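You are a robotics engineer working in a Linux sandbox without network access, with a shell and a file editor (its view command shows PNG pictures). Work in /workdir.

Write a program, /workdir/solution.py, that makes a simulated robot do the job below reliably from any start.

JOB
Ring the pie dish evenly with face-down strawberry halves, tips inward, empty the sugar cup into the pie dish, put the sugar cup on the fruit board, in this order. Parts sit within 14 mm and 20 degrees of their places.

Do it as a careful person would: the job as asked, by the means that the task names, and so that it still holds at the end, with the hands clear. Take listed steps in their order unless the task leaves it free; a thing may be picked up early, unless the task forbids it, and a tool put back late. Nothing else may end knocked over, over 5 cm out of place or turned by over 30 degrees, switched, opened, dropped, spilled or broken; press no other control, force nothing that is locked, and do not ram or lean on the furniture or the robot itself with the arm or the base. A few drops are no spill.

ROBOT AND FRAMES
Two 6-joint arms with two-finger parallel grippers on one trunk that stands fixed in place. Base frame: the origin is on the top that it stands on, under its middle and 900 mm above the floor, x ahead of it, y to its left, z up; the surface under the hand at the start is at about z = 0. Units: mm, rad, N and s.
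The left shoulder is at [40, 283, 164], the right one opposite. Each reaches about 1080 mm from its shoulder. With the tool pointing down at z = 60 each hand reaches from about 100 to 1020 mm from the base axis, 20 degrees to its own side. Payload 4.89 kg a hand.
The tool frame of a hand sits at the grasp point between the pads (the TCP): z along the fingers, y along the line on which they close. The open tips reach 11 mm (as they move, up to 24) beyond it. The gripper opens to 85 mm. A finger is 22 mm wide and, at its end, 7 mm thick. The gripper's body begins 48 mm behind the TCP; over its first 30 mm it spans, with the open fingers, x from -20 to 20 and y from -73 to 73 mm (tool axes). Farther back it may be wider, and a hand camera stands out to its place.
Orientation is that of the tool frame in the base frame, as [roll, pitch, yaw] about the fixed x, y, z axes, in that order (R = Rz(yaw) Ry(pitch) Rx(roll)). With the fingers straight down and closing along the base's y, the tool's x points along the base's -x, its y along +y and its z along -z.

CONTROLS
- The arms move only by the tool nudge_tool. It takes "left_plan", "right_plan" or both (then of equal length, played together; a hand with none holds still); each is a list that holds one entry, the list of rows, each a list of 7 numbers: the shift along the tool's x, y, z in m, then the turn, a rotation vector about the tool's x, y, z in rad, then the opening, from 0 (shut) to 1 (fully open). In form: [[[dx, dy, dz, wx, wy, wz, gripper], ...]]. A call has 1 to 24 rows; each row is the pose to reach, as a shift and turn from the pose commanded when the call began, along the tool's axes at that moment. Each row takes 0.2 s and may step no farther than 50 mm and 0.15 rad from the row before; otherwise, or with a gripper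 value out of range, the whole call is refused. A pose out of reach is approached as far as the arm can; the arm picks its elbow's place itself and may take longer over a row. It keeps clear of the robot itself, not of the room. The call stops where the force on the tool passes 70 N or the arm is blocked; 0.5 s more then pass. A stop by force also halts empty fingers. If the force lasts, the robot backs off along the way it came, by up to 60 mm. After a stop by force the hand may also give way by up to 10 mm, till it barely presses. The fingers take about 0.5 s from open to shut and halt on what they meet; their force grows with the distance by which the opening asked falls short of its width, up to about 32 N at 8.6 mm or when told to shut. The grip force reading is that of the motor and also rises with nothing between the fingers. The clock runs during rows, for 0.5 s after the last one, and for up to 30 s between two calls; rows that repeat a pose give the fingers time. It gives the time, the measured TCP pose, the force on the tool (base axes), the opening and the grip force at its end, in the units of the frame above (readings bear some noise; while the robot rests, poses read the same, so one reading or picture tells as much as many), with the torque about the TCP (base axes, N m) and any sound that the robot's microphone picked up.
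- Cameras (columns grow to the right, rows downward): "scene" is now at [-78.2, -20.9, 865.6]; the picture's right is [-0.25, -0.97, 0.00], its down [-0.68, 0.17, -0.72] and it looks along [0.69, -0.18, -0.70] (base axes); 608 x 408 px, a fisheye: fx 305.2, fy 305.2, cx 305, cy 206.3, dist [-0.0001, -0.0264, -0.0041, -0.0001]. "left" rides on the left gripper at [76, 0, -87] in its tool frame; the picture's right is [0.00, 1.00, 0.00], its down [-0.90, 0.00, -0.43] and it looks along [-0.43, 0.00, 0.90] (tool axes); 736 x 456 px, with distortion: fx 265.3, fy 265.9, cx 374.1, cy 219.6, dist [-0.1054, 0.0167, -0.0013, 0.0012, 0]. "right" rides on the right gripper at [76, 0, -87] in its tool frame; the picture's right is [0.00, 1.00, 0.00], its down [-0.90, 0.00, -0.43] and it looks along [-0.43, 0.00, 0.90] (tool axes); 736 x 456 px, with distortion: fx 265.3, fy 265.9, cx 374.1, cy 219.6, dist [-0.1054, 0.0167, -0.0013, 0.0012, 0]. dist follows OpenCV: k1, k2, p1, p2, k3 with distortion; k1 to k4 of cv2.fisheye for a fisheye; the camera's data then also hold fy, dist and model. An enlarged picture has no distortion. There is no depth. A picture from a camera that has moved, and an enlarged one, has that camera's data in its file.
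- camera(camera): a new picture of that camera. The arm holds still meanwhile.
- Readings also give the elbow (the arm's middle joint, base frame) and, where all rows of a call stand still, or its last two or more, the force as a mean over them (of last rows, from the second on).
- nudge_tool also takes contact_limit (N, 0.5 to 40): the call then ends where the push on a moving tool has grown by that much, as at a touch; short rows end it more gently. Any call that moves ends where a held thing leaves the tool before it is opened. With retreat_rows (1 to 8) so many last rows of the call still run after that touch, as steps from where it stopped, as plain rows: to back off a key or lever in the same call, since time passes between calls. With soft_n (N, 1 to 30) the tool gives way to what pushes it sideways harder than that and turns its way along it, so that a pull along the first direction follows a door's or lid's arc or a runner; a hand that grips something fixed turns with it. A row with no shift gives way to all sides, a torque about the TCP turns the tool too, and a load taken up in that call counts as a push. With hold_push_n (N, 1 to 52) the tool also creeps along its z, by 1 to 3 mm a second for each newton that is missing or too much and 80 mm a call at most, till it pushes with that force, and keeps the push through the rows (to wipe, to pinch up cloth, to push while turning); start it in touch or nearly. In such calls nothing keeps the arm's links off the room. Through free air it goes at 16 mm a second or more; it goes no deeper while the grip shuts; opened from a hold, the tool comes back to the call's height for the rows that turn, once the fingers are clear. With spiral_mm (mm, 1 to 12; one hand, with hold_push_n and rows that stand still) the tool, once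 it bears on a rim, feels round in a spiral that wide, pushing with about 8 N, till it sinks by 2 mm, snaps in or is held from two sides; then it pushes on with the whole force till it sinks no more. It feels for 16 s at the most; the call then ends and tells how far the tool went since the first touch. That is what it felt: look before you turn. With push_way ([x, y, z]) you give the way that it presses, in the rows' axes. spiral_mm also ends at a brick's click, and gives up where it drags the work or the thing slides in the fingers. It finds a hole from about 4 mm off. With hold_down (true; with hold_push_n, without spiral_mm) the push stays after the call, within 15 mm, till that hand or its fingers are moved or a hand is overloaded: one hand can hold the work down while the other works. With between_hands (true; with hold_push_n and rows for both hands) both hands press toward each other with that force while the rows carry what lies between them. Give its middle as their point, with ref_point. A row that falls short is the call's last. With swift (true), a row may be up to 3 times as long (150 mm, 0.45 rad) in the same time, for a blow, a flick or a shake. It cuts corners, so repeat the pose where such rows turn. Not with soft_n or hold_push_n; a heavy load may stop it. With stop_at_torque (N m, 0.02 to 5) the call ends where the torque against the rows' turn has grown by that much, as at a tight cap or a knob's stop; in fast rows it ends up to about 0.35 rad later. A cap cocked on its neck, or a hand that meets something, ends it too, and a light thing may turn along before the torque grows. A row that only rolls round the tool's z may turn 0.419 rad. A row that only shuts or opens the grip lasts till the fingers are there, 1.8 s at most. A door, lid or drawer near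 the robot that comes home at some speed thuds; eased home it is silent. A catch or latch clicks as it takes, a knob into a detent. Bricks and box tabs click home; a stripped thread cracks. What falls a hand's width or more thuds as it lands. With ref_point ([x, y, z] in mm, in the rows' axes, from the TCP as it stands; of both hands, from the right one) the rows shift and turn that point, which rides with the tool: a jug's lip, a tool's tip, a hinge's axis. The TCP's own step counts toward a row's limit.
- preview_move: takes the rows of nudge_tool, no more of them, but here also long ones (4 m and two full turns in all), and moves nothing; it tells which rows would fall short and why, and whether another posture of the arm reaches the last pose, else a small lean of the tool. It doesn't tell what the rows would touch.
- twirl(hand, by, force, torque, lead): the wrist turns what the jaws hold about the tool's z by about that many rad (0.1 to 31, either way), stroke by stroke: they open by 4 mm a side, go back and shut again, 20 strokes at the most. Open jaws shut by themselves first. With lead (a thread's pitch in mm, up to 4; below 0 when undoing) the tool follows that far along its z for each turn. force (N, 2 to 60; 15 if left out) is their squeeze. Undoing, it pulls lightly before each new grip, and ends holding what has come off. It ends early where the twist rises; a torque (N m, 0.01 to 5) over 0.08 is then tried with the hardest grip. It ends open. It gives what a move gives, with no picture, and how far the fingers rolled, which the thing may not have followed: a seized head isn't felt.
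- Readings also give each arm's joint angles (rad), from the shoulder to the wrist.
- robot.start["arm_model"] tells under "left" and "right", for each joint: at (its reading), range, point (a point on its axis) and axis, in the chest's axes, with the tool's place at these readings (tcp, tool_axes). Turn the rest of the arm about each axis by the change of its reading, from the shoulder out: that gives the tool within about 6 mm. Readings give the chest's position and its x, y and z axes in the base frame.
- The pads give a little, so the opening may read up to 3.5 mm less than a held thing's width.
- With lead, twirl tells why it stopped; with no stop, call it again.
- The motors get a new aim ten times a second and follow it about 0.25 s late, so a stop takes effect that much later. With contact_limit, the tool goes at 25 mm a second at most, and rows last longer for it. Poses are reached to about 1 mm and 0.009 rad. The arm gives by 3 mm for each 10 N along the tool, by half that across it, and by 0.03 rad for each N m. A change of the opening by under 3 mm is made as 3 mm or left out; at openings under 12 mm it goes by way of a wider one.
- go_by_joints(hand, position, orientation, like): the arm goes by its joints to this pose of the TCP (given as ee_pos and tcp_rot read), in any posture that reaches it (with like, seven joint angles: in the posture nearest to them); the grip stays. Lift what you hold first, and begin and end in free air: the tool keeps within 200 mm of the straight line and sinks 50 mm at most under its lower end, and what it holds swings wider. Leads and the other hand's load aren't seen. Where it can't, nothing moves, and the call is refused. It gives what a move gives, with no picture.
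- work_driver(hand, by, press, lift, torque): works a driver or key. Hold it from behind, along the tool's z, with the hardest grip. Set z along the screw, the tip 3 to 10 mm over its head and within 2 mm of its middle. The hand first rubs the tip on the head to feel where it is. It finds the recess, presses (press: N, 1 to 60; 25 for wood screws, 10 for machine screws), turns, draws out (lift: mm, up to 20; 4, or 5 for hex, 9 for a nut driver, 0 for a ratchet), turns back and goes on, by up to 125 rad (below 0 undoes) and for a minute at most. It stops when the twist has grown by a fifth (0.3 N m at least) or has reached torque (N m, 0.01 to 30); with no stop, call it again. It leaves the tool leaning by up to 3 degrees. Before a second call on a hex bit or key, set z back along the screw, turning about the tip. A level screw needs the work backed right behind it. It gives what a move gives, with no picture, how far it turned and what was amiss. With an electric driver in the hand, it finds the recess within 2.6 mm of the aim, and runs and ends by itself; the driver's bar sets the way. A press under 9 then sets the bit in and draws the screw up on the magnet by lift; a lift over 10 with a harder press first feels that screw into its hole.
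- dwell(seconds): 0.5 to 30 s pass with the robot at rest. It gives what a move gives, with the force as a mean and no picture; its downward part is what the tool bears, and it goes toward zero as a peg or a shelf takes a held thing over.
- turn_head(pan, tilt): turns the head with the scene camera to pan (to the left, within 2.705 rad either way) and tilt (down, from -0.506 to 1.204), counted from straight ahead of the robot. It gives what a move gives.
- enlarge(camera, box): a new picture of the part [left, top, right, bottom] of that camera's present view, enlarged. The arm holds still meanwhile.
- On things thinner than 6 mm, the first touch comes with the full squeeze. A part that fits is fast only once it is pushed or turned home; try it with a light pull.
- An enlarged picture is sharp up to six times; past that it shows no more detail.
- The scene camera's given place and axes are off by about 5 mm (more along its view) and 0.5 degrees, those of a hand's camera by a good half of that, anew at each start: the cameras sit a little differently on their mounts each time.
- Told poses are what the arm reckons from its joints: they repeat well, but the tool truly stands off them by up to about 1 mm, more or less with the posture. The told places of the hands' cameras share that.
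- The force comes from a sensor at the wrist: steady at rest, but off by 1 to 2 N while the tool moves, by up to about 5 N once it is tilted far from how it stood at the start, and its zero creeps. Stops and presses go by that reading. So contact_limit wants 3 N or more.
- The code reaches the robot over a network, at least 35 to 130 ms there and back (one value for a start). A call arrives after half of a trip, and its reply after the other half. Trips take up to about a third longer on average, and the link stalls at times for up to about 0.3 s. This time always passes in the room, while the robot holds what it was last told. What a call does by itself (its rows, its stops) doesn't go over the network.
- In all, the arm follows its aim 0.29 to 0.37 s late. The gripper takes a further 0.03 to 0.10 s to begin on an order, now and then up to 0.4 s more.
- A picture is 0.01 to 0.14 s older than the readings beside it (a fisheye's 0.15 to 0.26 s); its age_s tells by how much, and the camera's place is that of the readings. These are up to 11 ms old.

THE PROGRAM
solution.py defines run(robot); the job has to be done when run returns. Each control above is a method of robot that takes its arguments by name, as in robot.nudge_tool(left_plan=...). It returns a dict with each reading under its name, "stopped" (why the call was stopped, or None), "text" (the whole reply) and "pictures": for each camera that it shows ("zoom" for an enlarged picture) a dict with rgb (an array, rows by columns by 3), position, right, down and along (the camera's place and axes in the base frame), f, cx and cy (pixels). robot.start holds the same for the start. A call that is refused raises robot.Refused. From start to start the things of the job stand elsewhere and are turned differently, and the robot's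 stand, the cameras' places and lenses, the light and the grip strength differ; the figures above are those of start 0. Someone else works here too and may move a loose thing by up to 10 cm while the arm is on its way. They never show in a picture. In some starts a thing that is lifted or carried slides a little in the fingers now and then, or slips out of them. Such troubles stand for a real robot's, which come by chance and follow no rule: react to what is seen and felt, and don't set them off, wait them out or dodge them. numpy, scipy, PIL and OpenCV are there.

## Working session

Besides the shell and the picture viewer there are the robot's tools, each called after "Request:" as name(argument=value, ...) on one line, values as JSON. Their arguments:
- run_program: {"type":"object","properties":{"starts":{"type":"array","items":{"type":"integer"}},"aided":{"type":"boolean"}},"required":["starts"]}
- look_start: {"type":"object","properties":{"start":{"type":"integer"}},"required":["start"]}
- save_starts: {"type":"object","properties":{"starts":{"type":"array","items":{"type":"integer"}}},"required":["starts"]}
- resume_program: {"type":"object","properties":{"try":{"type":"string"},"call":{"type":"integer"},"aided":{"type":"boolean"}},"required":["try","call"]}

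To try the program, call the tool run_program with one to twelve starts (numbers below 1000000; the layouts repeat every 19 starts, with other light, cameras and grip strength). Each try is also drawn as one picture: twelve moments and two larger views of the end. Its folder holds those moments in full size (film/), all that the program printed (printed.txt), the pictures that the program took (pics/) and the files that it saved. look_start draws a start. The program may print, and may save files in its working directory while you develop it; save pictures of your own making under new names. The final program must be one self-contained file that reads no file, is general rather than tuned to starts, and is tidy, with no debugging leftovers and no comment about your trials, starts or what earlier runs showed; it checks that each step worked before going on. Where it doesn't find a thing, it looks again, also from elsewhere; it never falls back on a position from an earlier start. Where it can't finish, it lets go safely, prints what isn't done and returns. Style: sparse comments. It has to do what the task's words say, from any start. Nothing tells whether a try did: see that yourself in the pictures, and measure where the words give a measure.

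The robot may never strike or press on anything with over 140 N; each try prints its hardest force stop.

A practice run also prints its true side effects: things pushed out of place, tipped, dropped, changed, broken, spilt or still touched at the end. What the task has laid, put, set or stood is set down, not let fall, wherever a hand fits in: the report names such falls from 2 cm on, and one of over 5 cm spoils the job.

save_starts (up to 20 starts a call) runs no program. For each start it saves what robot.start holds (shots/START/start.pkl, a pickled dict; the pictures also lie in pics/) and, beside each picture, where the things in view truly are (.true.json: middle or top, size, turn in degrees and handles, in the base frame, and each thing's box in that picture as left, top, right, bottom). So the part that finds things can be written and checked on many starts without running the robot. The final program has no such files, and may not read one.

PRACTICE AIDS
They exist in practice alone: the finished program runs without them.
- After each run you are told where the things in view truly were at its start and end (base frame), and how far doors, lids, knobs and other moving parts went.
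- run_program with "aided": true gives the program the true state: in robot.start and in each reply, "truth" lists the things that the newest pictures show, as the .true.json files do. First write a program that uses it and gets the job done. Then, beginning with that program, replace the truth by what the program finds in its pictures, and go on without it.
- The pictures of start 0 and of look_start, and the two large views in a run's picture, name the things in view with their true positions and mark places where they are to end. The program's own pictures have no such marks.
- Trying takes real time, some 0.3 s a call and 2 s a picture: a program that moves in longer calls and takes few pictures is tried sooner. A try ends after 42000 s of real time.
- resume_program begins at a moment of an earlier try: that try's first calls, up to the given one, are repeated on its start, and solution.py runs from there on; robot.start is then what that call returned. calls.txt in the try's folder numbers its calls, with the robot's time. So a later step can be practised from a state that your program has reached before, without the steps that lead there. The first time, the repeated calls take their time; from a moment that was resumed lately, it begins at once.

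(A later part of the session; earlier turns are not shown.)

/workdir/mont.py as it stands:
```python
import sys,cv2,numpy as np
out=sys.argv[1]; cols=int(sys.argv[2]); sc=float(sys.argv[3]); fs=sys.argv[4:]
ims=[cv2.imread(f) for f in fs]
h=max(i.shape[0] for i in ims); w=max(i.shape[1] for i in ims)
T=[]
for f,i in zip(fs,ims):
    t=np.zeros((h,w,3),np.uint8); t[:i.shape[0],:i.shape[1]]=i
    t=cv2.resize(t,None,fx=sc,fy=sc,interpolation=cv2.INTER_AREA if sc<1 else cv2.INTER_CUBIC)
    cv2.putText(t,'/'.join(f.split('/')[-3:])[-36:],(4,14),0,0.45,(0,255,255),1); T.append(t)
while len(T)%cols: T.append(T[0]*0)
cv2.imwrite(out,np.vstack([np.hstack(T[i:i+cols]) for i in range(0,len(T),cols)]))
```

```bash
cd /workdir && cat src/c_job.py; ls runs
```

```text
# ---------------------------------------------------------------- the job

COUNTER_MIDDLE, COUNTER_REACH = np.array([620.0, 0.0]), np.array([240.0, 700.0])
RING_R = 53.0            # the cut ends then lie just inside the dish's wall
GRIP_BACK = 7.5          # a half is held this far behind its middle, where it is widest
OPEN_GAP, RELEASE_GAP = 47.0, 41.5
CARRY_Z = 71.5           # a held half just clears the dish's rim
CUP_GRIP_Z, CUP_CARRY_Z = 30.0, 77.0
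CUP_LEAN, POUR_LEAN = np.radians(56), np.radians(-70)
GOOD_FIT = 1.3


class GiveUp(Exception):
    pass


def grip_point(xy, tip):
    return xy - GRIP_BACK * unit(tip)


class Job:
    def __init__(self, robot):
        self.robot = robot
        self.arms = [Arm(robot, "left"), Arm(robot, "right")]
        self.arm = None
        self.dish = self.board = self.cup = None
        self.inside, self.outside, self.bystanders = [], [], []
        self.count = 0

    def use(self, arm):
        """Gives the working space to this arm."""
        for other in self.arms:
            if other is not arm:
                other.park()
        self.arm = arm
        return arm

    def nearest_arm(self, xy):
        return min(self.arms, key=lambda arm: dist(arm.base, xy))

    def look_down_on(self, xy, z, radius, height=LOOK_Z):
        """A picture from above, by the working arm if it gets there."""
        arm = self.arm or self.nearest_arm(xy)
        pose = arm.vantage(xy, height)
        if pose is None:
            arm = self.nearest_arm(xy)
            pose = arm.vantage(xy, height)
        if pose is None:
            raise GiveUp("a thing is out of reach")
        self.use(arm).travel(*pose)
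        return arm.look(xy, z, radius)

    # ------------------------------------------------------------ finding things

    def survey(self, attempt):
        """Wide pictures of the counter from both hands, from another place at each attempt."""
        x, spread, z, yaw = [(640, 0, 290, 0.0), (600, 80, 260, 0.5), (670, -30, 250, -0.4)][attempt % 3]
        spots = [np.array([x, 170.0 + spread]), np.array([x, -300.0 - spread])]
        for arm in self.arms:
            if arm.z < LOOK_Z - 10:
                arm.go(z=LOOK_Z)
        for arm, spot in sorted(zip(self.arms, spots), key=lambda pair: pair[0] is not self.arm):
            arm.go(spot, z, yaw * arm.outward, 0.0, FULL_GAP)
        tag("survey")  #DEV
        return [view for arm in self.arms for view in (arm.look(), arm.look(arm.xy - 30 * unit(arm.yaw), 20, 170))]

    def level_at(self, xy):
        if self.dish is not None and dist(xy, self.dish) < DISH_R - 8:
            return FLOOR_Z
        return BOARD_Z if off_board(self.board, xy) < 0 else 0.0

    def halves_in(self, view):
        """Every red thing of about a half's size, as (half, outline)."""
        found = []
        for rays in red_outlines(view):
            seen = view.cast(rays, 12.0)
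            if 15 < np.ptp(seen @ COMPASS, axis=0).max() < 100:
                found.append((fit_half(view, rays, self.level_at(seen.mean(0))), rays))
        return found

    def find_laden_board(self):
        """Finds the board by the halves on it; gives the pictures in which it was found."""
        for attempt in range(3):
            views = self.survey(attempt)
            fits = [fit_half(view, rays, BOARD_Z) for view in views for rays in red_outlines(view)]
            spots = np.array([half.xy for half in fits if half.misfit < 1.6]).reshape(-1, 2)
            while len(spots):
                near = dist(spots[:, None], spots) < 130
                group = near[near.sum(1).argmax()]
                self.board, score = max((find_board(view, spots[group].mean(0), 90) for view in views[::2]),
                                        key=lambda found: found[1])
                log("board", score); check("fruit board", self.board.xy)  #DEV
                if score > 0.5 and (off_board(self.board, spots[group]) < 0).mean() > 0.5:
                    return views
                spots = spots[~group]
        raise GiveUp("the fruit board was not found")

    def first_look(self):
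        opening = [View(self.robot.start["pictures"][arm.side], arm.mount) for arm in self.arms]
        views = self.find_laden_board()
        for view in opening:
            things = [half for half, _ in self.halves_in(view)]
            self.bystanders += [half.xy for half in things if half.z != BOARD_Z]
            self.count = max(self.count, sum(half.z == BOARD_Z and half.misfit < 3 for half in things))
        self.cup_guesses = find_rims(views, COUNTER_MIDDLE, COUNTER_REACH, CUP_R, CUP_H, 1.5, 4)
        log("cups", self.cup_guesses); check("sugar cup", self.cup_guesses[0][0])  #DEV
        self.find_dish(views)
        self.use(self.nearest_arm(self.board.xy))
        self.look_at_board()
        self.count = max(self.count, len(self.outside))
        if not self.count:
            raise GiveUp("no strawberry halves were found")

    def find_dish(self, views=None):
        for attempt in range(3):
            guesses = find_rims(views or self.survey(attempt), COUNTER_MIDDLE, COUNTER_REACH, DISH_R - 2, DISH_H - 2,
                                1.5, 3)
            log("dishes", guesses); check("pie dish", guesses[0][0])  #DEV
            if any(self.see_dish(xy) for xy, score in guesses if score > 0.35):
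                return
            views = None
        raise GiveUp("the pie dish was not found")

    def see_dish(self, near):
        """Measures the dish and the halves in it from above; false if it is not near that place."""
        for _ in range(2):
            tag("dish")  #DEV
            view = self.look_down_on(near, DISH_H, DISH_R + 10)
            (xy, score), = find_rims([view], near, 40, DISH_R - 0.5, DISH_H - 1, 0.7)
            log("dish", score); check("pie dish", xy)  #DEV
            if score < 0.35:
                return False
            if dist(xy, near) < 12:
                self.dish = xy
                self.inside = [half for half, _ in self.halves_in(view) if dist(half.xy, xy) < DISH_R]
                for half in self.inside: check("strawberry half", half.xy, half)  #DEV
                return True
            near = xy
        return False

    def look_into_dish(self):
        if not self.see_dish(self.dish):
            self.find_dish()

    def look_at_board(self):
        """Measures the board and the halves on it."""
        for attempt in range(4):
            tag("board")  #DEV
            view = self.look_down_on(self.board.xy, BOARD_Z, 400, 240.0)
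            board, score = find_board(view, self.board.xy, 130)
            log("board", score); check("fruit board", board.xy)  #DEV
            if score < 0.5:
                self.board = max((find_board(wide, self.board.xy, 200) for wide in self.survey(attempt)[::2]),
                                 key=lambda found: found[1])[0]
                continue
            settled, self.board = dist(board.xy, self.board.xy) < 25, board
            if settled:
                self.outside = [half for half, _ in self.halves_in(view) if half.z == BOARD_Z]
                for half in self.outside: check("strawberry half", half.xy, half)  #DEV
                return
        raise GiveUp("the fruit board was not found")

    def find_strays(self, attempt):
        """Looks round the board and the dish for halves that lie on the counter."""
        tag("stray")  #DEV
        for share in ((0.5, 0.0, 1.0), (0.3, 0.8, -0.3, 1.3))[attempt % 2]:
            spot = self.board.xy + share * (self.dish - self.board.xy)
            for half, _ in self.halves_in(self.look_down_on(spot, 0.0, 500, 240.0 + 30 * (attempt % 2))):
                known = self.bystanders + [other.xy for other in self.inside + self.outside]
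                near = min(off_board(self.board, half.xy), dist(half.xy, self.dish) - DISH_R) < 140
                if near and half.z == 0 and all(dist(half.xy, xy) > 28 for xy in known):
                    self.outside.append(half)
                    check("strawberry half", half.xy, half)  #DEV
            if len(self.inside) + len(self.outside) >= self.count:
                return

    def calibrate(self, arm, halves):
        """Finds how the hand camera really sits, from the halves seen from three sides."""
        halves = [half for half in halves if half.misfit < GOOD_FIT]
        if arm.calibrated or len(halves) < 3:
            return
        self.use(arm)
        middle = np.mean([half.xy for half in halves], 0)
        while not arm.reaches(middle, 150, arm.heading(middle)):
            middle = middle + 15 * unit(bearing(arm.base - middle))
        sightings = []
        tag("calib")  #DEV
        for turn, height in ((-1.7, 150), (0.0, 110), (1.7, 150)):
            arm.travel(middle, height, arm.heading(middle) + turn, gap=FULL_GAP)
            view = arm.look()
            for half, rays in self.halves_in(view):
                k = int(np.argmin([dist(half.xy, other.xy) for other in halves]))
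                if half.misfit < GOOD_FIT and dist(half.xy, halves[k].xy) < 14:
                    sightings.append((view, rays, k))
        if len(sightings) >= 8 and len({id(view) for view, _, _ in sightings}) == 3:
            error = calibrate(arm.mount, sightings, halves)
            log("calib", arm.side, len(sightings), error, arm.mount[:3], np.degrees(arm.mount[3:]))  #DEV
            arm.calibrated = error < 0.9
            if not arm.calibrated:
                arm.mount[:] = 0

    # ------------------------------------------------------------ the ring

    def places(self, phase):
        return [(self.dish + RING_R * unit(angle), wrap(angle + np.pi)) for angle in phase + circle(self.count)]

    def sort_ring(self, phase):
        """For the ring at this phase: its free places, and the halves in the dish that are on none."""
        free, misplaced = [], list(self.inside)
        for xy, tip in self.places(phase):
            sitting = [k for k, half in enumerate(misplaced) if half.misfit < GOOD_FIT
                       and dist(half.xy, xy) < 6.5 and abs(wrap(half.tip - tip)) < np.radians(11)]
            if sitting:
                misplaced.pop(sitting[0])
            else:
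                free.append((xy, tip))
        return free, misplaced

    def ring_phases(self):
        """The phase that the halves in the dish have set, or else a choice of phases."""
        angles = np.array([bearing(half.xy - self.dish) for half in self.inside])
        if len(angles):
            phase = min(angles, key=lambda angle: len(self.sort_ring(angle)[0]))
            off = wrap((angles - phase) * self.count) / self.count
            phase += off[np.abs(off) < 0.12].mean()
            if len(self.sort_ring(phase)[0]) < self.count:
                return [phase]
        return circle(8) / self.count

    def way_to_carry(self, half, xy, tip):
        """The handiest (effort, arm, flip) to take a half to a place; flip 0 has the camera on the tip's side."""
        ways = [(1000.0, None, 0.0)]
        for arm in self.arms:
            for flip in (0.0, np.pi):
                ends = [(grip_point(*end), end[1] + np.pi + flip) for end in ((half.xy, half.tip), (xy, tip))]
                if all(arm.reaches(spot, TRAVEL_Z, yaw) for spot, yaw in ends):
                    swing = abs(arm.unwound(*ends[0]) - arm.unwound(*ends[1]))
                    stretch = max(dist(spot, arm.base) for spot, _ in ends)
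                    effort = swing + max(stretch - 800, 0) / 30 + 2 * (arm is not self.arm) + 1.5 * (flip > 0)
                    ways.append((effort, arm, flip))
        return min(ways, key=lambda way: way[0])

    def next_move(self, phase):
        """Matches loose halves to free places; gives the whole effort and the move to make first."""
        free, misplaced = self.sort_ring(phase)
        loose = misplaced + self.outside
        ways = [[self.way_to_carry(half, *place) for place in free] for half in loose]
        effort = np.array([[way[0] for way in row] for row in ways])
        for i, half in enumerate(loose):
            for k, (xy, _) in enumerate(free):
                if any(other is not half and dist(other.xy, xy) < 42 for other in misplaced):
                    effort[i, k] += 100
        pairs = list(zip(*linear_sum_assignment(effort)))
        i, k = min(pairs, key=lambda pair: effort[pair] - 2000 * (pair[0] < len(misplaced)))
        move = (loose[i], free[k], *ways[i][k][1:]) if effort[i, k] < 100 else self.detour(loose[i], free[k][0])
        return sum(effort[pair] for pair in pairs), move

    def detour(self, half, goal):
        """A move to a free spot on the board, as near the goal as may be."""
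        spots = Grid(self.board.xy, 130, 12).xy.reshape(-1, 2)
        for xy in spots[np.argsort(dist(spots, goal))]:
            if off_board(self.board, xy) < -32 and all(dist(xy, other.xy) > 58 for other in self.outside):
                _, arm, flip = self.way_to_carry(half, xy, half.tip)
                if arm:
                    return half, (xy, half.tip), arm, flip
        raise GiveUp("a strawberry half is out of reach")

    def lay_ring(self):
        searches = 0
        self.calibrate(self.arm, self.outside)
        for _ in range(4 * self.count + 6):
            self.look_into_dish()
            phases = self.ring_phases()
            if not self.sort_ring(phases[0])[0]:
                return
            if len(self.inside) + len(self.outside) < self.count:
                self.look_at_board()
            if len(self.inside) + len(self.outside) < self.count:
                self.find_strays(searches)
                searches += 1
            if not self.outside and not self.sort_ring(phases[0])[1]:
                if searches > 2:
                    raise GiveUp("a strawberry half is missing")
                continue
            _, (half, place, arm, flip) = min(map(self.next_move, phases), key=lambda plan: plan[0])
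            if not arm.calibrated:
                self.calibrate(arm, min(self.inside, self.outside, key=lambda halves: len(halves) < 3 or min(
                    dist(other.xy, arm.base) for other in halves) / 2000))
            log("move", arm.side, half.xy, "->", place[0], "flip", flip)  #DEV
            self.outside = [other for other in self.outside if other is not half]
            self.move_half(self.use(arm), half, place, flip)
        raise GiveUp("the halves would not stay in their places")

    def move_half(self, arm, half, place, flip):
        half = self.take_half(arm, half, flip)
        if half is not None:
            lift = arm.z - half.z
            arm.go(z=CARRY_Z, step=15)
            if not self.lay_half(arm, place, flip, lift) and self.holds_half(arm):
                self.lay_half(arm, (half.xy, half.tip), flip, lift, insist=True)
        arm.go(z=TRAVEL_Z)

    def take_half(self, arm, half, flip):
        """Grips a half lightly across its width; gives it as last seen, or None."""
        tag("hover")  #DEV
        for _ in range(3):
            arm.travel(grip_point(half.xy, half.tip), CARRY_Z, half.tip + np.pi + flip, gap=OPEN_GAP)
            seen = [other for other, _ in self.halves_in(arm.look(half.xy, half.z, 48))
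                    if dist(other.xy, half.xy) < 25]
            if not seen:
                return None
            before, half = half, min(seen, key=lambda other: other.misfit)
            check("strawberry half", half.xy, half)  #DEV
            if dist(half.xy, before.xy) < 8 and abs(wrap(half.tip - before.tip)) < 0.25:
                break
        xy, yaw = grip_point(half.xy, half.tip), half.tip + np.pi + flip
        if not arm.reaches(xy, CARRY_Z, yaw):
            return None
        ground = half.z + tips(OPEN_GAP)
        arm.go(xy, ground + 24, yaw, 0.0)
        if arm.go(xy, ground + 4, yaw, 0.0, step=5, touch=3):
            arm.go(xy, ground - 4, yaw, 0.0, step=1.5, touch=3)
        log("touch", arm.z - ground)  #DEV
        if arm.z > ground + 3.5:
            return None
        half = half._replace(z=arm.z - tips(OPEN_GAP))
        arm.go(xy, half.z + tips(34) + 0.7, yaw, 0.0)
        if self.squeeze_lightly(arm):
            return half
        arm.grip(OPEN_GAP)
        return None

    def squeeze_lightly(self, arm):
        """Closes in small steps till the half is felt; a harder grip would crush it."""
        gap = 34.5
        arm.grip(gap)
        log("grip", gap, arm.gap, arm.squeeze)  #DEV
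        while arm.squeeze < 3.0 and gap > 27:
            # The fingers make no step under 3 mm, so they back off first.
            gap -= 1.3
            arm.grip(gap + 4.6, gap)
            log("grip", gap, arm.gap, arm.squeeze)  #DEV
        return arm.squeeze >= 2.0

    def holds_half(self, arm):
        return arm.squeeze > 0.8

    def lay_half(self, arm, place, flip, lift, insist=False):
        """Carries the held half, whose face is `lift` under the TCP, to a place and sets it down."""
        xy, yaw = grip_point(*place), place[1] + np.pi + flip
        arm.go(xy, CARRY_Z, yaw, 0.0, step=30)
        tag("held")  #DEV
        view = arm.look()
        expected = arm.xy + GRIP_BACK * unit(place[1])
        held = [fit_half(view, rays, arm.z - lift) for rays in red_outlines(view)
                if dist(view.cast(rays, arm.z - lift).mean(0), expected) < 25]
        log("held", arm.gap, arm.squeeze, [(h.xy - expected, np.degrees(wrap(h.tip - place[1])), h.misfit) for h in held])  #DEV
        log("heldrim", flip, [(p - self.dish, sc) for p, sc in find_rims([view], self.dish, 110, DISH_R - 1.5, DISH_H - 1, 1.0, 2)])  #DEV
        if not self.holds_half(arm):
            return False
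        if held and held[0].misfit < GOOD_FIT:
            twist = np.clip(wrap(place[1] - held[0].tip), -0.3, 0.3)
            offset = held[0].xy - arm.xy
            yaw, xy = yaw + twist, place[0] - dist(offset) * unit(bearing(offset) + twist)
        ground = self.level_at(place[0]) + lift
        if arm.go(xy, ground + 30, yaw, 0.0, touch=4) and arm.go(xy, ground + 6, yaw, 0.0, step=4, touch=3):
            arm.go(xy, ground + 0.5, yaw, 0.0, step=1.5, touch=3)
        log("laid", arm.z - ground, arm.squeeze)  #DEV
        if arm.z > ground + 7 and not insist:
            arm.go(z=CARRY_Z, step=15)
            return False
        arm.grip(RELEASE_GAP)
        arm.go(z=CARRY_Z, step=12)
        return True

    # ------------------------------------------------------------ the sugar

    def cup_yaws(self, arm, xy, z, leans):
        """Hand headings, best first, at which all these leans are within reach; the fingers point inward."""
        best = arm.outward * np.pi / 2
        return [best + off for off in np.radians([0, 15, -15, 30, -30, 45, -45, 60, -60, 75, -75])
                if all(arm.reaches(xy, z, best + off, lean) for lean in leans)]

    def see_cup(self, arm, near, rim_z=CUP_H, reach=25):
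        view = arm.look(near, rim_z, CUP_R + reach + 8)
        (xy, score), = find_rims([view], near, reach, CUP_R, rim_z - 0.5, 0.4)
        grains = graininess(view, xy, rim_z - CUP_H + 8)
        log("cup", score, grains); check("sugar cup", xy)  #DEV
        return (xy if score > 0.5 else None), grains

    def take_cup(self):
        tag("cup")  #DEV
        guesses = self.cup_guesses
        for attempt in range(3):
            for near, _ in guesses:
                arm = self.nearest_arm(near)
                for yaw in self.cup_yaws(arm, near, CUP_GRIP_Z, [CUP_LEAN])[:1]:
                    self.use(arm).travel(near, TRAVEL_Z, yaw, CUP_LEAN, 62)
                    xy, grains = self.see_cup(arm, near)
                    if xy is None:
                        continue
                    arm.go(xy, CUP_GRIP_Z + 45, yaw, CUP_LEAN)
                    if arm.go(xy, CUP_GRIP_Z, yaw, CUP_LEAN, step=4, touch=4):
                        arm.grip(0)
                        log("cupgrip", arm.gap, arm.squeeze)  #DEV
                        if abs(arm.gap - 2 * CUP_R) < 4:
                            arm.go(z=CUP_CARRY_Z, step=12)
                            return arm
                    arm.grip(62)
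                    arm.go(z=TRAVEL_Z)
            guesses = find_rims(self.survey(attempt), COUNTER_MIDDLE, COUNTER_REACH, CUP_R, CUP_H, 1.5, 4)
        raise GiveUp("the sugar cup could not be taken")

    def pour(self, arm):
        tag("pour")  #DEV
        self.see_cup(arm, arm.xy, arm.z - CUP_GRIP_Z + CUP_H, 8)
        yaw = self.cup_yaws(arm, self.dish, 100, [CUP_LEAN, 0, POUR_LEAN])[0]
        xy = self.dish + 10 * unit(yaw)
        arm.go(xy, CUP_CARRY_Z, yaw, CUP_LEAN, step=25)
        view = arm.look(); log("pourrim", [(p - self.dish, sc) for p, sc in find_rims([view], self.dish, 110, DISH_R - 1.5, DISH_H - 1, 1.0, 2)])  #DEV
        for lean, turn in ((-20, 0.1), (-45, 0.035), (-58, 0.035), (-70, 0.05)):
            lean = np.radians(lean)
            arm.go(xy, max(CUP_CARRY_Z, 68 - CAMERA_OUT * np.sin(lean) - CAMERA_BACK * np.cos(lean)), yaw, lean, turn=turn)
        self.robot.dwell(seconds=1.5)
        arm.go(xy, CUP_CARRY_Z + 10, yaw, -0.5, turn=0.1)
        arm.go(xy, CUP_CARRY_Z, yaw, CUP_LEAN, turn=0.1)
        self.see_cup(arm, arm.xy, arm.z - CUP_GRIP_Z + CUP_H, 8)

    def stand_cup(self, arm):
        tag("stand")  #DEV
        xy = self.board.xy
        yaw = self.cup_yaws(arm, xy, CUP_GRIP_Z + BOARD_Z, [CUP_LEAN])[0]
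        arm.go(xy, CUP_CARRY_Z, yaw, CUP_LEAN, step=25)
        view = arm.look()
        board, score = find_board(view, self.board.xy, 6, [self.board.turn])
        log("board", score); check("fruit board", board.xy)  #DEV
        ground = CUP_GRIP_Z + BOARD_Z
        if arm.go(xy, ground + 8, yaw, CUP_LEAN, step=5, touch=4):
            arm.go(xy, ground - 4, yaw, CUP_LEAN, step=1.5, touch=3)
        log("stood", arm.z - ground)  #DEV
        arm.grip(62)
        arm.go(z=TRAVEL_Z, step=15)
        self.see_cup(arm, xy, CUP_H + BOARD_Z)


def run(robot):
    robot = Rec(robot)  #DEV
    job = Job(robot)
    try:
        job.first_look()
        job.lay_ring()
        job.look_at_board()
        arm = job.take_cup()
        job.pour(arm)
        job.stand_cup(arm)
        job.look_into_dish()
    except GiveUp as reason:
        print("Not done:", reason)
    for arm in job.arms:
        arm.park()
002_start1
003_start0
004_start0
005_start0
006_start1
006_start2
007_start0
007_start4
008_start1
008_start2
008_start3
008_start4
008_start5
008_start6
008_start7
008_start8
```

```bash
cd /workdir && cat runs/008_start1/log.txt | cut -c1-220; ls runs/008_start1 | head -80
```

```text
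   3.2 c6 p3 board 0.815
   3.2 c6 p3    ? fruit board [666.3 202.9] err [ 3.3 -8.1]
   3.2 c6 p3 cups (([ 456.5 -385. ] 1.2) ([672.5 303.5] 0.849) ([ 723.5 -283. ] 0.828) ([501.5 561.5] 0.782))
   3.2 c6 p3    ? sugar cup [ 456.5 -385. ] err [-266.5 -103. ]
   3.2 c6 p3 dishes (([683. -97.] 0.98) ([ 446.  -440.5] 0.707) ([ 396.5 -646. ] 0.681))
   3.2 c6 p3    ? pie dish [683. -97.] err [7. 2.]
  15.6 c9 p4 dish 1.0
  15.6 c9 p4    ? pie dish [683.8 -97.6] err [7.8 1.4]
  23.3 c12 p5 board 0.337
  23.3 c12 p5    ? fruit board [666.8  99.4] err [   3.8 -111.6]
  36.1 c21 p10 board 0.33
  36.1 c21 p10    ? fruit board [666.8  96.9] err [   3.8 -114.1]
  47.2 c30 p15 board 0.36
  47.2 c30 p15    ? fruit board [610.3  54.9] err [ -52.7 -156.1]
  62.1 c39 p20 board 0.348
  62.1 c39 p20    ? fruit board [667.8  99.4] err [   4.8 -111.6]
calls.txt
film
film.png
log.txt
p000_survey.pkl
p000_survey.png
p001_survey.pkl
p001_survey.png
p002_survey.pkl
p002_survey.png
p003_survey.pkl
p003_survey.png
p004_dish.pkl
p004_dish.png
p005_board.pkl
p005_board.png
p006_survey.pkl
p006_survey.png
p007_survey.pkl
p007_survey.png
p008_survey.pkl
p008_survey.png
p009_survey.pkl
p009_survey.png
p010_board.pkl
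p010_board.png
p011_survey.pkl
p011_survey.png
p012_survey.pkl
p012_survey.png
p013_survey.pkl
p013_survey.png
p014_survey.pkl
p014_survey.png
p015_board.pkl
p015_board.png
p016_survey.pkl
p016_survey.png
p017_survey.pkl
p017_survey.png
p018_survey.pkl
p018_survey.png
p019_survey.pkl
p019_survey.png
p020_board.pkl
p020_board.png
p021_survey.pkl
p021_survey.png
p022_survey.pkl
p022_survey.png
p023_survey.pkl
p023_survey.png
p024_survey.pkl
p024_survey.png
pics
printed.txt
solution.py
```

```bash
cd /workdir && for s in 2 4; do echo == $s; grep -E "grip|laid|touch|held |stopped|SOUND|TILT|MOVED" runs/008_start$s/log.txt | cut -c1-150; done
```

```text
== 2
  48.1 c26 p10 stopped [698.8 322.6  32.8] stopped in row 5 (left hand): the force on the tool changed by as much as was asked; the commanded pose now
  48.1 c26 p10 touch -0.9
  50.4 c28 p10 grip 34.5 35.3 1.9
  51.9 c29 p10 grip 33.2 34.6 4.3
  56.4 c32 p11 held 34.6 4.4 (([-0.1 -0.8] 1.9 0.693))
  61.9 c35 p11 laid 0.5 3.8
  75.4 c46 p13 stopped [705.1 196.1  32.5] stopped in row 6 (left hand): the force on the tool changed by as much as was asked; the commanded pose now
  75.4 c46 p13 touch -1.2
  77.7 c48 p13 grip 34.5 35.3 1.2
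  79.5 c49 p13 grip 33.2 34.3 4.0
  83.3 c52 p14 held 34.3 4.1 (([ 0.4 -0.2] 1.5 0.562))
  88.7 c55 p14 laid 0.1 4.0
 112.8 c74 p19 stopped [704.9 198.7  32.7] stopped in row 6 (left hand): the force on the tool changed by as much as was asked; the commanded pose now
 112.8 c74 p19 touch -1.0
 115.0 c76 p19 grip 34.5 34.6 1.8
 117.1 c77 p19 stopped [704.2 198.4  35.2] stopped in row 4 (left hand): the held thing left the tool; the commanded pose is now the measured one
 117.1 c77 p19 grip 33.2 33.2 0.1
 118.8 c78 p19 grip 31.9 32.5 0.6
 120.6 c79 p19 grip 30.6 31.8 3.7
 124.5 c82 p20 held 31.8 4.1 (([15.7 -3.6] 2.7 14.2) ([-5.4  3.2] 14.0 3.7))
 130.1 c85 p20 laid 0.3 3.4
 144.6 c96 p22 stopped [617.1 344.   32.9] stopped in row 6 (left hand): the force on the tool changed by as much as was asked; the commanded pose now
 144.6 c96 p22 touch -0.8
 146.8 c98 p22 grip 34.5 35.3 2.1
 148.4 c99 p22 grip 33.2 34.6 4.9
 153.4 c102 p23 held 34.6 4.6 (([ 0.4 -0.5] -2.2 0.745))
 158.7 c105 p23 laid 0.6 4.2
 172.5 c116 p25 stopped [620.7 283.8  32.7] stopped in row 6 (left hand): the force on the tool changed by as much as was asked; the commanded pose no
 172.5 c116 p25 touch -1.0
 174.8 c118 p25 grip 34.5 34.6 1.7
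 176.8 c119 p25 stopped [620.3 282.8  35.5] stopped in row 4 (left hand): the held thing left the tool; the commanded pose is now the measured one
 176.8 c119 p25 grip 33.2 33.6 0
 178.4 c120 p25 grip 31.9 31.8 2.2
 180.7 c121 p25 stopped [620.2 282.7  35.3] stopped in row 4 (left hand): the held thing left the tool; the commanded pose is now the measured one
 180.7 c121 p25 grip 30.6 30.4 0
 182.5 c122 p25 grip 29.3 29.7 0.8
 184.1 c123 p25 grip 28.0 28.7 3.2
 188.9 c126 p26 held 28.7 3.4 (([0.2 0. ] -0.631 1.0))
 194.1 c129 p26 laid 0.5 3.4
 207.7 c140 p28 stopped [625.5 160.5  32.9] stopped in row 6 (left hand): the force on the tool changed by as much as was asked; the commanded pose no
 207.7 c140 p28 touch -0.8
 210.1 c142 p28 grip 34.5 35.7 2.1
 211.8 c143 p28 grip 33.2 34.6 4.3
 215.3 c146 p29 held 34.6 4.3 (([-0.1  0.6] 1.3 0.826))
 220.6 c149 p29 laid 0.8 4.0
 234.4 c160 p31 stopped [622.2 225.2  32.8] stopped in row 5 (left hand): the force on the tool changed by as much as was asked; the commanded pose no
 234.4 c160 p31 touch -0.9
 236.7 c162 p31 grip 34.5 35.3 1.7
 238.4 c163 p31 grip 33.2 34.6 4.3
 243.1 c166 p32 held 34.6 3.8 (([-1.6 -3.4] 5.2 1.7))
 248.4 c169 p32 laid -3.55e-15 4.2
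 267.8 c181 p35 stopped [ 426.8 -414.6   65.3] stopped in row 5 (right hand): the force on the tool changed by as much as was asked; the commanded pos
 295.9 c196 p38 cupgrip 44.4 36.4
 297.5 c198 p38 MOVED sugar cup (629.0 -306.0 17.0) (629.0 -306.0 65.0) 0
 300.4 c200 p39 MOVED sugar cup (629.0 -306.0 65.0) (670.0 -70.0 64.0) 0
 323.7 c210 p41 MOVED sugar cup (670.0 -70.0 64.0) (657.0 261.0 64.0) 0
 328.3 c212 p42 stopped [661.2 255.2  41.8] stopped in row 9 (right hand): the force on the tool changed by as much as was asked; the commanded pose n
 331.2 c215 p42 MOVED sugar cup (657.0 261.0 64.0) (659.0 261.0 29.0) 0
== 4
  50.2 c33 p13 stopped [645.  -59.9  33.4] stopped in row 6 (right hand): the force on the tool changed by as much as was asked; the commanded pose no
  50.2 c33 p13 touch -0.3
  52.4 c35 p13 grip 34.5 35.1 3.3
  56.4 c38 p14 held 35.1 2.9 (([-0.4  0.1] -1.2 0.538))
  61.6 c41 p14 laid 0.4 3.5
  74.4 c52 p16 stopped [ 713.3 -122.7   33.6] stopped in row 5 (right hand): the force on the tool changed by as much as was asked; the commanded pose
  74.4 c52 p16 touch -0.1
  76.7 c54 p16 stopped [ 713.2 -122.8   36. ] stopped in row 2 (right hand): the held thing left the tool; the commanded pose is now the measured one
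  76.7 c54 p16 grip 34.5 36.8 0.2
  78.3 c55 p16 grip 33.2 34.0 0.1
  80.0 c56 p16 grip 31.9 32.3 1.8
  81.5 c57 p16 grip 30.6 32.1 5.3
  84.9 c60 p17 held 32.1 5.2 (([-1.1  0.1] -1.4 0.547))
  90.0 c63 p17 laid 0.1 5.6
 107.1 c75 p19 stopped [ 628.4 -115.9   33.3] stopped in row 5 (right hand): the force on the tool changed by as much as was asked; the commanded pose
 107.1 c75 p19 touch -0.4
 109.2 c77 p19 grip 34.5 35.1 1.4
 110.9 c78 p19 grip 33.2 34.9 5.8
 114.9 c81 p20 held 34.9 6.0 (([-0.4  0.4] -1.5 0.65))
 120.0 c84 p20 laid 1.1 5.7
 140.0 c96 p22 stopped [698.9 -64.8  33.5] stopped in row 5 (right hand): the force on the tool changed by as much as was asked; the commanded pose no
 140.0 c96 p22 touch -0.2
 142.2 c98 p22 grip 34.5 35.1 2.9
 143.8 c99 p22 grip 33.2 34.9 5.6
 147.6 c102 p23 held 34.9 5.8 (([0.6 0.2] -0.739 0.545))
 152.7 c105 p23 laid 1.3 5.8
 168.8 c116 p25 stopped [674.9  56.8  33.5] stopped in row 6 (right hand): the force on the tool changed by as much as was asked; the commanded pose n
 168.8 c116 p25 touch -0.2
 170.9 c118 p25 grip 34.5 35.1 3.2
 176.1 c121 p26 held 35.1 2.5 (([-0.5  0. ] 1.2 0.475))
 181.0 c124 p26 laid 1.2 3.0
 196.0 c135 p28 stopped [689.   -6.3  33.5] stopped in row 6 (right hand): the force on the tool changed by as much as was asked; the commanded pose n
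 196.0 c135 p28 touch -0.2
 198.4 c137 p28 stopped [689.   -5.9  35.8] stopped in row 2 (right hand): the held thing left the tool; the commanded pose is now the measured one
 198.4 c137 p28 grip 34.5 37.2 0.1
 200.3 c138 p28 grip 33.2 33.6 0.8
 201.7 c139 p28 grip 31.9 32.8 4.2
 206.3 c142 p29 held 32.8 4.0 (([-0.2 -1. ] 0.256 0.979))
 211.2 c145 p29 laid -0.1 4.2
 224.3 c156 p31 stopped [602.7   7.2  33.4] stopped in row 6 (right hand): the force on the tool changed by as much as was asked; the commanded pose n
 224.3 c156 p31 touch -0.3
 226.5 c158 p31 grip 34.5 35.1 2.6
 228.2 c159 p31 grip 33.2 34.4 4.6
 232.8 c162 p32 held 34.4 4.3 (([-0.7  0.4] -0.08 0.688))
 237.7 c165 p32 laid 1 4.4
 256.8 c177 p35 cupgrip 45.2 42.3
 258.3 c179 p35 MOVED sugar cup (631.0 -503.0 17.0) (631.0 -503.0 64.0) 1
 260.6 c181 p36 MOVED sugar cup (631.0 -503.0 64.0) (656.0 -344.0 65.0) 1
 282.9 c191 p38 MOVED sugar cup (656.0 -345.0 64.0) (654.0 -43.0 64.0) 1
 287.0 c193 p39 stopped [655.3 -43.3  42.1] stopped in row 8 (right hand): the force on the tool changed by as much as was asked; the commanded pose n
 289.8 c196 p39 MOVED sugar cup (654.0 -43.0 64.0) (655.0 -43.0 29.0) 0
```

```bash
cd /workdir && ls runs/008_start2 | grep png | tr '\n' ' '; python3 mont.py /tmp/m.png 3 0.75 runs/008_start2/p019_hover.png runs/008_start2/p020_held.png runs/008_start2/p025_hover.png runs/008_start2/p026_held.png runs/008_start4/p017_held.png runs/008_start4/p029_held.png; cat runs/008_start2/printed.txt; sed -n 74,82p runs/008_start2/calls.txt | cut -c1-400
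```

```text
film.png p000_survey.png p001_survey.png p002_survey.png p003_survey.png p004_dish.png p005_board.png p006_calib.png p007_calib.png p008_calib.png p009_dish.png p010_hover.png p011_held.png p012_dish.png p013_hover.png p014_held.png p015_dish.png p016_hover.png p017_dish.png p018_board.png p019_hover.png p020_held.png p021_dish.png p022_hover.png p023_held.png p024_dish.png p025_hover.png p026_held.png p027_dish.png p028_hover.png p029_held.png p030_dish.png p031_hover.png p032_held.png p033_dish.png p034_board.png p035_cup.png p036_cup.png p037_cup.png p038_cup.png p039_pour.png p040_pour.png p041_pour.png p042_stand.png p043_stand.png p044_dish.png 74 112.8 s nudge_tool
75 113.7 s nudge_tool
76 115.0 s nudge_tool
77 117.1 s nudge_tool
78 118.8 s nudge_tool
79 120.6 s nudge_tool
80 121.9 s nudge_tool
81 124.5 s nudge_tool
82 124.5 s camera
```

View /tmp/m.png

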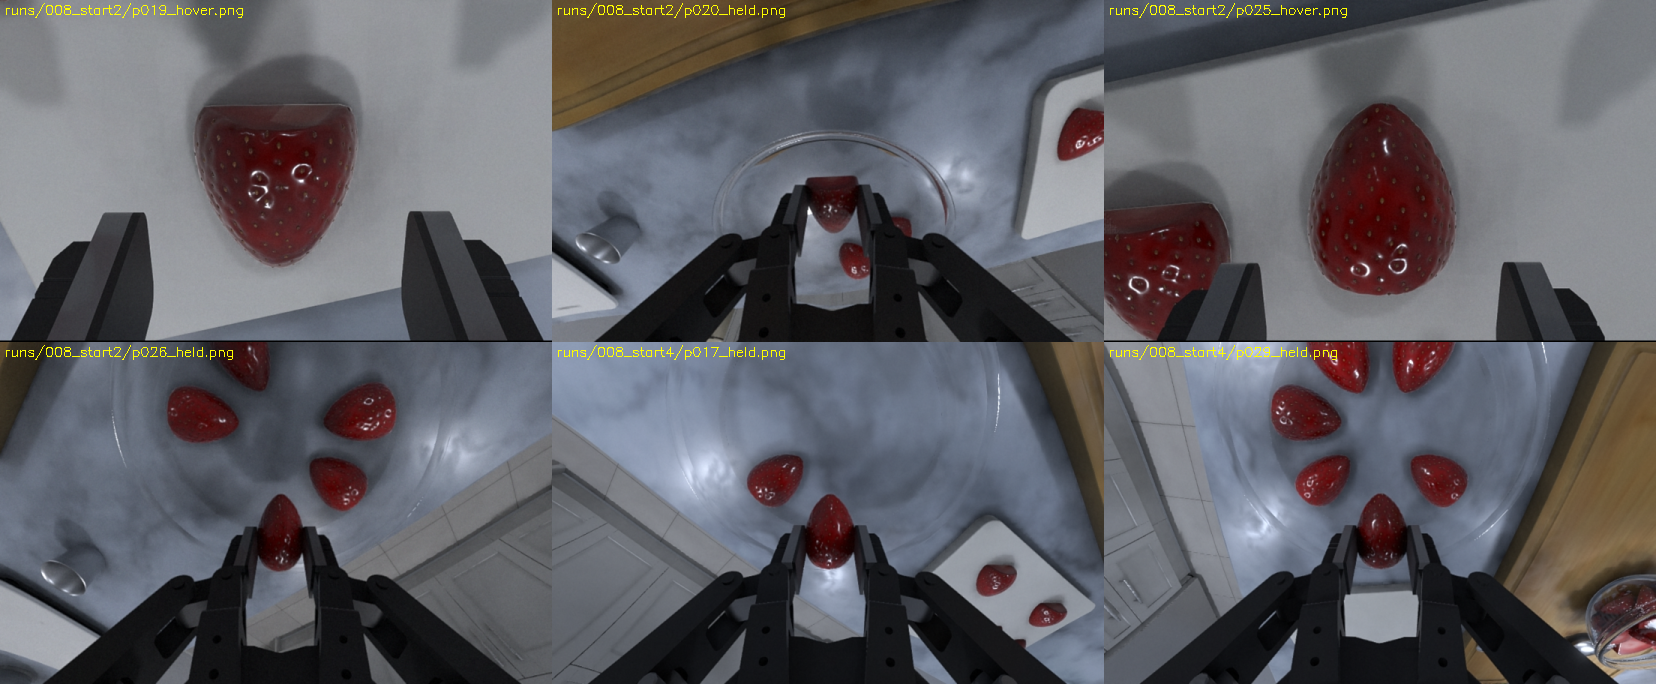

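```bash
cd /workdir && ls; grep -hE " grip " runs/008_start*/log.txt runs/007*/log.txt runs/006*/log.txt | awk '{print $5}' | sort | uniq -c; grep -E "left the tool" runs/*/log.txt | cut -c1-110
```

```text
base.py
build.py
fitshape.py
mont.py
pics
rec.py
runs
shots
solution.py
src
start0
t1.py
tab.py
vis0.py
      1 28.0
      1 29.3
      3 30.6
      4 31.9
     53 33.2
     55 34.5
runs/008_start2/log.txt: 117.1 c77 p19 stopped [704.2 198.4  35.2] stopped in row 4 (left hand): the held thin
runs/008_start2/log.txt: 176.8 c119 p25 stopped [620.3 282.8  35.5] stopped in row 4 (left hand): the held thi
runs/008_start2/log.txt: 180.7 c121 p25 stopped [620.2 282.7  35.3] stopped in row 4 (left hand): the held thi
runs/008_start4/log.txt:  76.7 c54 p16 stopped [ 713.2 -122.8   36. ] stopped in row 2 (right hand): the held 
runs/008_start4/log.txt: 198.4 c137 p28 stopped [689.   -5.9  35.8] stopped in row 2 (right hand): the held th
runs/008_start7/log.txt:  90.4 c50 p13 stopped [638.5 169.5  35.8] stopped in row 2 (left hand): the held thin
runs/008_start7/log.txt: 154.6 c93 p19 stopped [612.6 141.3  71.9] stopped in row 5 (left hand): the held thin
runs/008_start7/log.txt: 207.6 c130 p26 stopped [625.4  61.   71.6] stopped in row 7 (left hand): the held thigrep: runs/006*/log.txt: No such file or directory
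```

```bash
cd /workdir && grep -vE "\? (pie|strawberry half|fruit)|heldrim" runs/008_start7/log.txt | cut -c1-130 | head -120
```

```text
   3.4 c6 p3 board 0.852
   3.4 c6 p3 cups (([654.5 338. ] 0.863) ([ 606.5 -689.5] 0.842) ([645.5 278. ] 0.812) ([576.5 318.5] 0.804))
   3.4 c6 p3    ? sugar cup [654.5 338. ] err [ 99.5 651. ]
   3.4 c6 p3 dishes (([ 644.  -119.5] 1.1) ([ 393.5 -442. ] 0.775) ([438.5 338. ] 0.708))
  15.3 c9 p4 dish 1.9
  21.8 c12 p5 board 0.835
  34.1 c18 p8 calib left 20 0.386 [1.6 0.8 3.7] [-0.   0.5  0. ]
  38.4 c20 p9 dish 1.8
  38.4 c20 p9 move left [566.6 202.9] -> [ 592.6 -116.5] flip 0
  54.4 c27 p10 stopped [561.8 206.4  33.4] stopped in row 6 (left hand): the force on the tool changed by as much as was asked; th
  54.4 c27 p10 touch -0.3
  56.8 c29 p10 grip 34.5 35.7 2.5
  58.6 c30 p10 grip 33.2 35.3 4.4
  63.2 c33 p11 held 35.3 4.3 (([0.2 0.6] -0.291 0.514))
  68.7 c36 p11 laid 0.2 4.7
  74.2 c41 p12 dish 1.9
  74.2 c41 p12 move left [629.4 161.9] -> [657.4 -64.6] flip 0
  87.8 c48 p13 stopped [639.8 169.2  33.6] stopped in row 6 (left hand): the force on the tool changed by as much as was asked; th
  87.8 c48 p13 touch -0.1
  90.4 c50 p13 stopped [638.5 169.5  35.8] stopped in row 2 (left hand): the held thing left the tool; the commanded pose is now t
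  90.4 c50 p13 grip 34.5 35.3 1.0
  92.2 c51 p13 grip 33.2 34.9 3.1
  96.4 c54 p14 held 34.9 3.6 (([0.4 0.2] 1.1 0.51))
 102.3 c57 p14 laid 0.1 3.7
 107.6 c62 p15 dish 1.8
 107.6 c62 p15 move left [647.9 284.7] -> [692.7 -92.9] flip 0
 117.3 c68 p16 stopped [657.7 286.2  33.4] stopped in row 6 (left hand): the force on the tool changed by as much as was asked; th
 117.3 c68 p16 touch -0.3
 119.8 c70 p16 grip 34.5 35.3 2.0
 121.6 c71 p16 grip 33.2 34.9 4.1
 126.8 c74 p17 held 34.9 3.3 (([0.8 0. ] -2.9 0.637))
 132.5 c77 p17 laid 0.3 4.5
 137.9 c82 p18 dish 1.8
 137.9 c82 p18 move left [563.7 270. ] -> [ 692.4 -138.9] flip 0
 147.2 c88 p19 stopped [574.1 271.6  33.3] stopped in row 6 (left hand): the force on the tool changed by as much as was asked; th
 147.2 c88 p19 touch -0.4
 149.7 c90 p19 grip 34.5 35.7 1.8
 151.5 c91 p19 grip 33.2 35.3 4.6
 154.6 c93 p19 stopped [612.6 141.3  71.9] stopped in row 5 (left hand): the held thing left the tool; the commanded pose is now t
 154.6 c94 p20 held 33.2 0 ()
 158.7 c97 p21 dish 1.7
 162.2 c99 p22 board 0.851
 162.2 c99 p22 move left [575.6 222.7] -> [ 693.3 -137.9] flip 0
 170.3 c105 p23 stopped [583.2 218.   33.6] stopped in row 5 (left hand): the force on the tool changed by as much as was asked; t
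 170.3 c105 p23 touch -0.1
 172.6 c107 p23 grip 34.5 35.3 2.4
 174.4 c108 p23 grip 33.2 35.3 4.6
 179.2 c111 p24 held 35.3 4.1 (([ 0.2 -0.4] -1.2 0.797))
 185.0 c114 p24 laid 0.1 4.4
 190.5 c119 p25 dish 1.8
 190.5 c119 p25 move left [653.8 226. ] -> [611.6 -75.2] flip 3.1
 199.9 c125 p26 stopped [647.4 228.5  33.2] stopped in row 6 (left hand): the force on the tool changed by as much as was asked; t
 199.9 c125 p26 touch -0.5
 202.3 c127 p26 grip 34.5 35.7 2.2
 204.1 c128 p26 grip 33.2 35.3 3.9
 207.6 c130 p26 stopped [625.4  61.   71.6] stopped in row 7 (left hand): the held thing left the tool; the commanded pose is now 
 207.6 c131 p26 TILTED (634.0 117.0 16.0) 27 -116.0
 207.6 c131 p27 held 33.6 0.1 ()
 211.1 c134 p27 TILTED (634.0 117.0 16.0) 27 -116.0
 211.1 c134 p28 dish 1.7
 214.5 c136 p28 TILTED (634.0 117.0 16.0) 27 -116.0
 214.5 c136 p29 board 0.823
 217.1 c138 p29 TILTED (634.0 117.0 16.0) 27 -116.0
 217.1 c138 p30 move left [636.5 122.2] -> [612.4 -75.1] flip 3.1
 220.0 c141 p30 TILTED (634.0 117.0 16.0) 27 -116.0
 225.1 c143 p31 TILTED (634.0 117.0 16.0) 27 -116.0
 230.1 c145 p32 TILTED (634.0 117.0 16.0) 27 -116.0
 236.9 c147 p33 stopped [638.6 121.7  32.9] stopped in row 5 (left hand): the force on the tool changed by as much as was asked; t
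 236.9 c147 p33 touch 11.2
 240.3 c150 p33 TILTED (634.0 117.0 15.0) 26 -116.0
 240.3 c150 p34 dish 1.9
 243.7 c152 p34 TILTED (634.0 117.0 15.0) 26 -116.0
 243.7 c152 p35 board 0.831
 246.1 c154 p35 TILTED (634.0 117.0 15.0) 26 -116.0
 246.1 c154 p36 move left [635.2 118.8] -> [612.5 -75. ] flip 3.1
 252.0 c157 p36 TILTED (634.0 117.0 15.0) 26 -116.0
 255.0 c159 p37 stopped [632.6 122.4  33.4] stopped in row 4 (left hand): the force on the tool changed by as much as was asked; t
 255.0 c159 p37 touch 11.7
 258.5 c162 p37 TILTED (634.0 116.0 15.0) 26 -116.0
 258.5 c162 p38 dish 1.8
 261.9 c164 p38 TILTED (634.0 116.0 15.0) 26 -116.0
 261.9 c164 p39 board 0.823
 265.6 c166 p39 TILTED (634.0 116.0 15.0) 26 -116.0
 265.6 c166 p40 move left [636.5 121.1] -> [612.  -74.8] flip 3.1
 268.8 c169 p40 TILTED (634.0 116.0 15.0) 26 -116.0
 271.9 c171 p41 stopped [632.5 120.8  33.4] stopped in row 5 (left hand): the force on the tool changed by as much as was asked; t
 271.9 c171 p41 touch 11.7
 277.2 c174 p41 TILTED (634.0 116.0 15.0) 25 -116.0
 277.2 c174 p42 dish 1.9
 280.8 c176 p42 TILTED (634.0 116.0 15.0) 25 -116.0
 280.8 c176 p43 board 0.823
 283.1 c178 p43 TILTED (634.0 116.0 15.0) 25 -116.0
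 283.1 c178 p44 move left [637.  118.5] -> [611.4 -74.7] flip 3.1
 285.3 c180 p44 TILTED (634.0 116.0 15.0) 25 -116.0
 288.4 c182 p45 stopped [631.9 121.2  33.4] stopped in row 5 (left hand): the force on the tool changed by as much as was asked; t
 288.4 c182 p45 touch 11.7
 291.8 c185 p45 TILTED (634.0 116.0 15.0) 25 -116.0
 291.8 c185 p46 dish 1.9
 296.2 c187 p46 TILTED (634.0 116.0 15.0) 25 -116.0
 296.2 c187 p47 board 0.822
 300.0 c189 p47 TILTED (634.0 116.0 15.0) 25 -116.0
 300.0 c189 p48 move left [636.2 120.4] -> [611.6 -74.5] flip 3.1
 303.8 c192 p48 TILTED (634.0 116.0 15.0) 25 -116.0
 306.6 c194 p49 stopped [631.2 120.5  33.4] stopped in row 5 (left hand): the force on the tool changed by as much as was asked; t
 306.6 c194 p49 touch 11.7
 310.3 c197 p49 TILTED (634.0 116.0 15.0) 25 -116.0
 310.3 c197 p50 dish 1.9
 313.7 c199 p50 TILTED (634.0 116.0 15.0) 25 -116.0
 313.7 c199 p51 board 0.825
 317.0 c201 p51 TILTED (634.0 116.0 15.0) 25 -116.0
 317.0 c201 p52 move left [636.7 118. ] -> [611.7 -74.4] flip 3.1
 320.1 c204 p52 TILTED (634.0 116.0 15.0) 25 -116.0
 323.0 c206 p53 stopped [631.7 121.6  33.1] stopped in row 5 (left hand): the force on the tool changed by as much as was asked; t
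 323.0 c206 p53 touch 11.4
 326.5 c209 p53 TILTED (634.0 115.0 15.0) 25 -116.0
 326.5 c209 p54 dish 1.8
 330.1 c211 p54 TILTED (634.0 115.0 15.0) 25 -116.0
 330.1 c211 p55 board 0.823
 332.9 c213 p55 TILTED (634.0 115.0 15.0) 25 -116.0
 332.9 c213 p56 move left [636.  120.3] -> [611.7 -75.1] flip 3.1
```

```bash
cd /workdir && cp solution.py /tmp/solution_dev_backup.py && cat > exp1.py <<'EOF'
import numpy as np
def run(robot):
    side='right'
    def g(*gaps, dz=0.0, **kw):
        r = robot.nudge_tool(**{side+'_plan': [[[0,0,dz/1000,0,0,0,x/85] for x in gaps]]}, **kw)
        return r
    def show(tag, r):
        print(tag, 't', r['t'], 'gap', r[side+'_finger_gap'], 'F', r[side+'_grasp_force'], 'z', r[side+'_ee_pos'][2], 'f', r[side+'_contact_force'], (r['stopped'] or '')[:60])
    show('start', robot.start)
    for k in range(8):
        show('A', g(34.5, 34.5)); g(47, 47)
    r = g(47, 47, dz=-15)
    for seq in ([46,45,44,43,42,41,40], [39], [38], [37], [47]*2, [45.5,44,42.5], [41], [39.5], [38]):
        show(str(seq), g(*seq))
EOF
cp exp1.py solution.py
```

```text
(no output)
```

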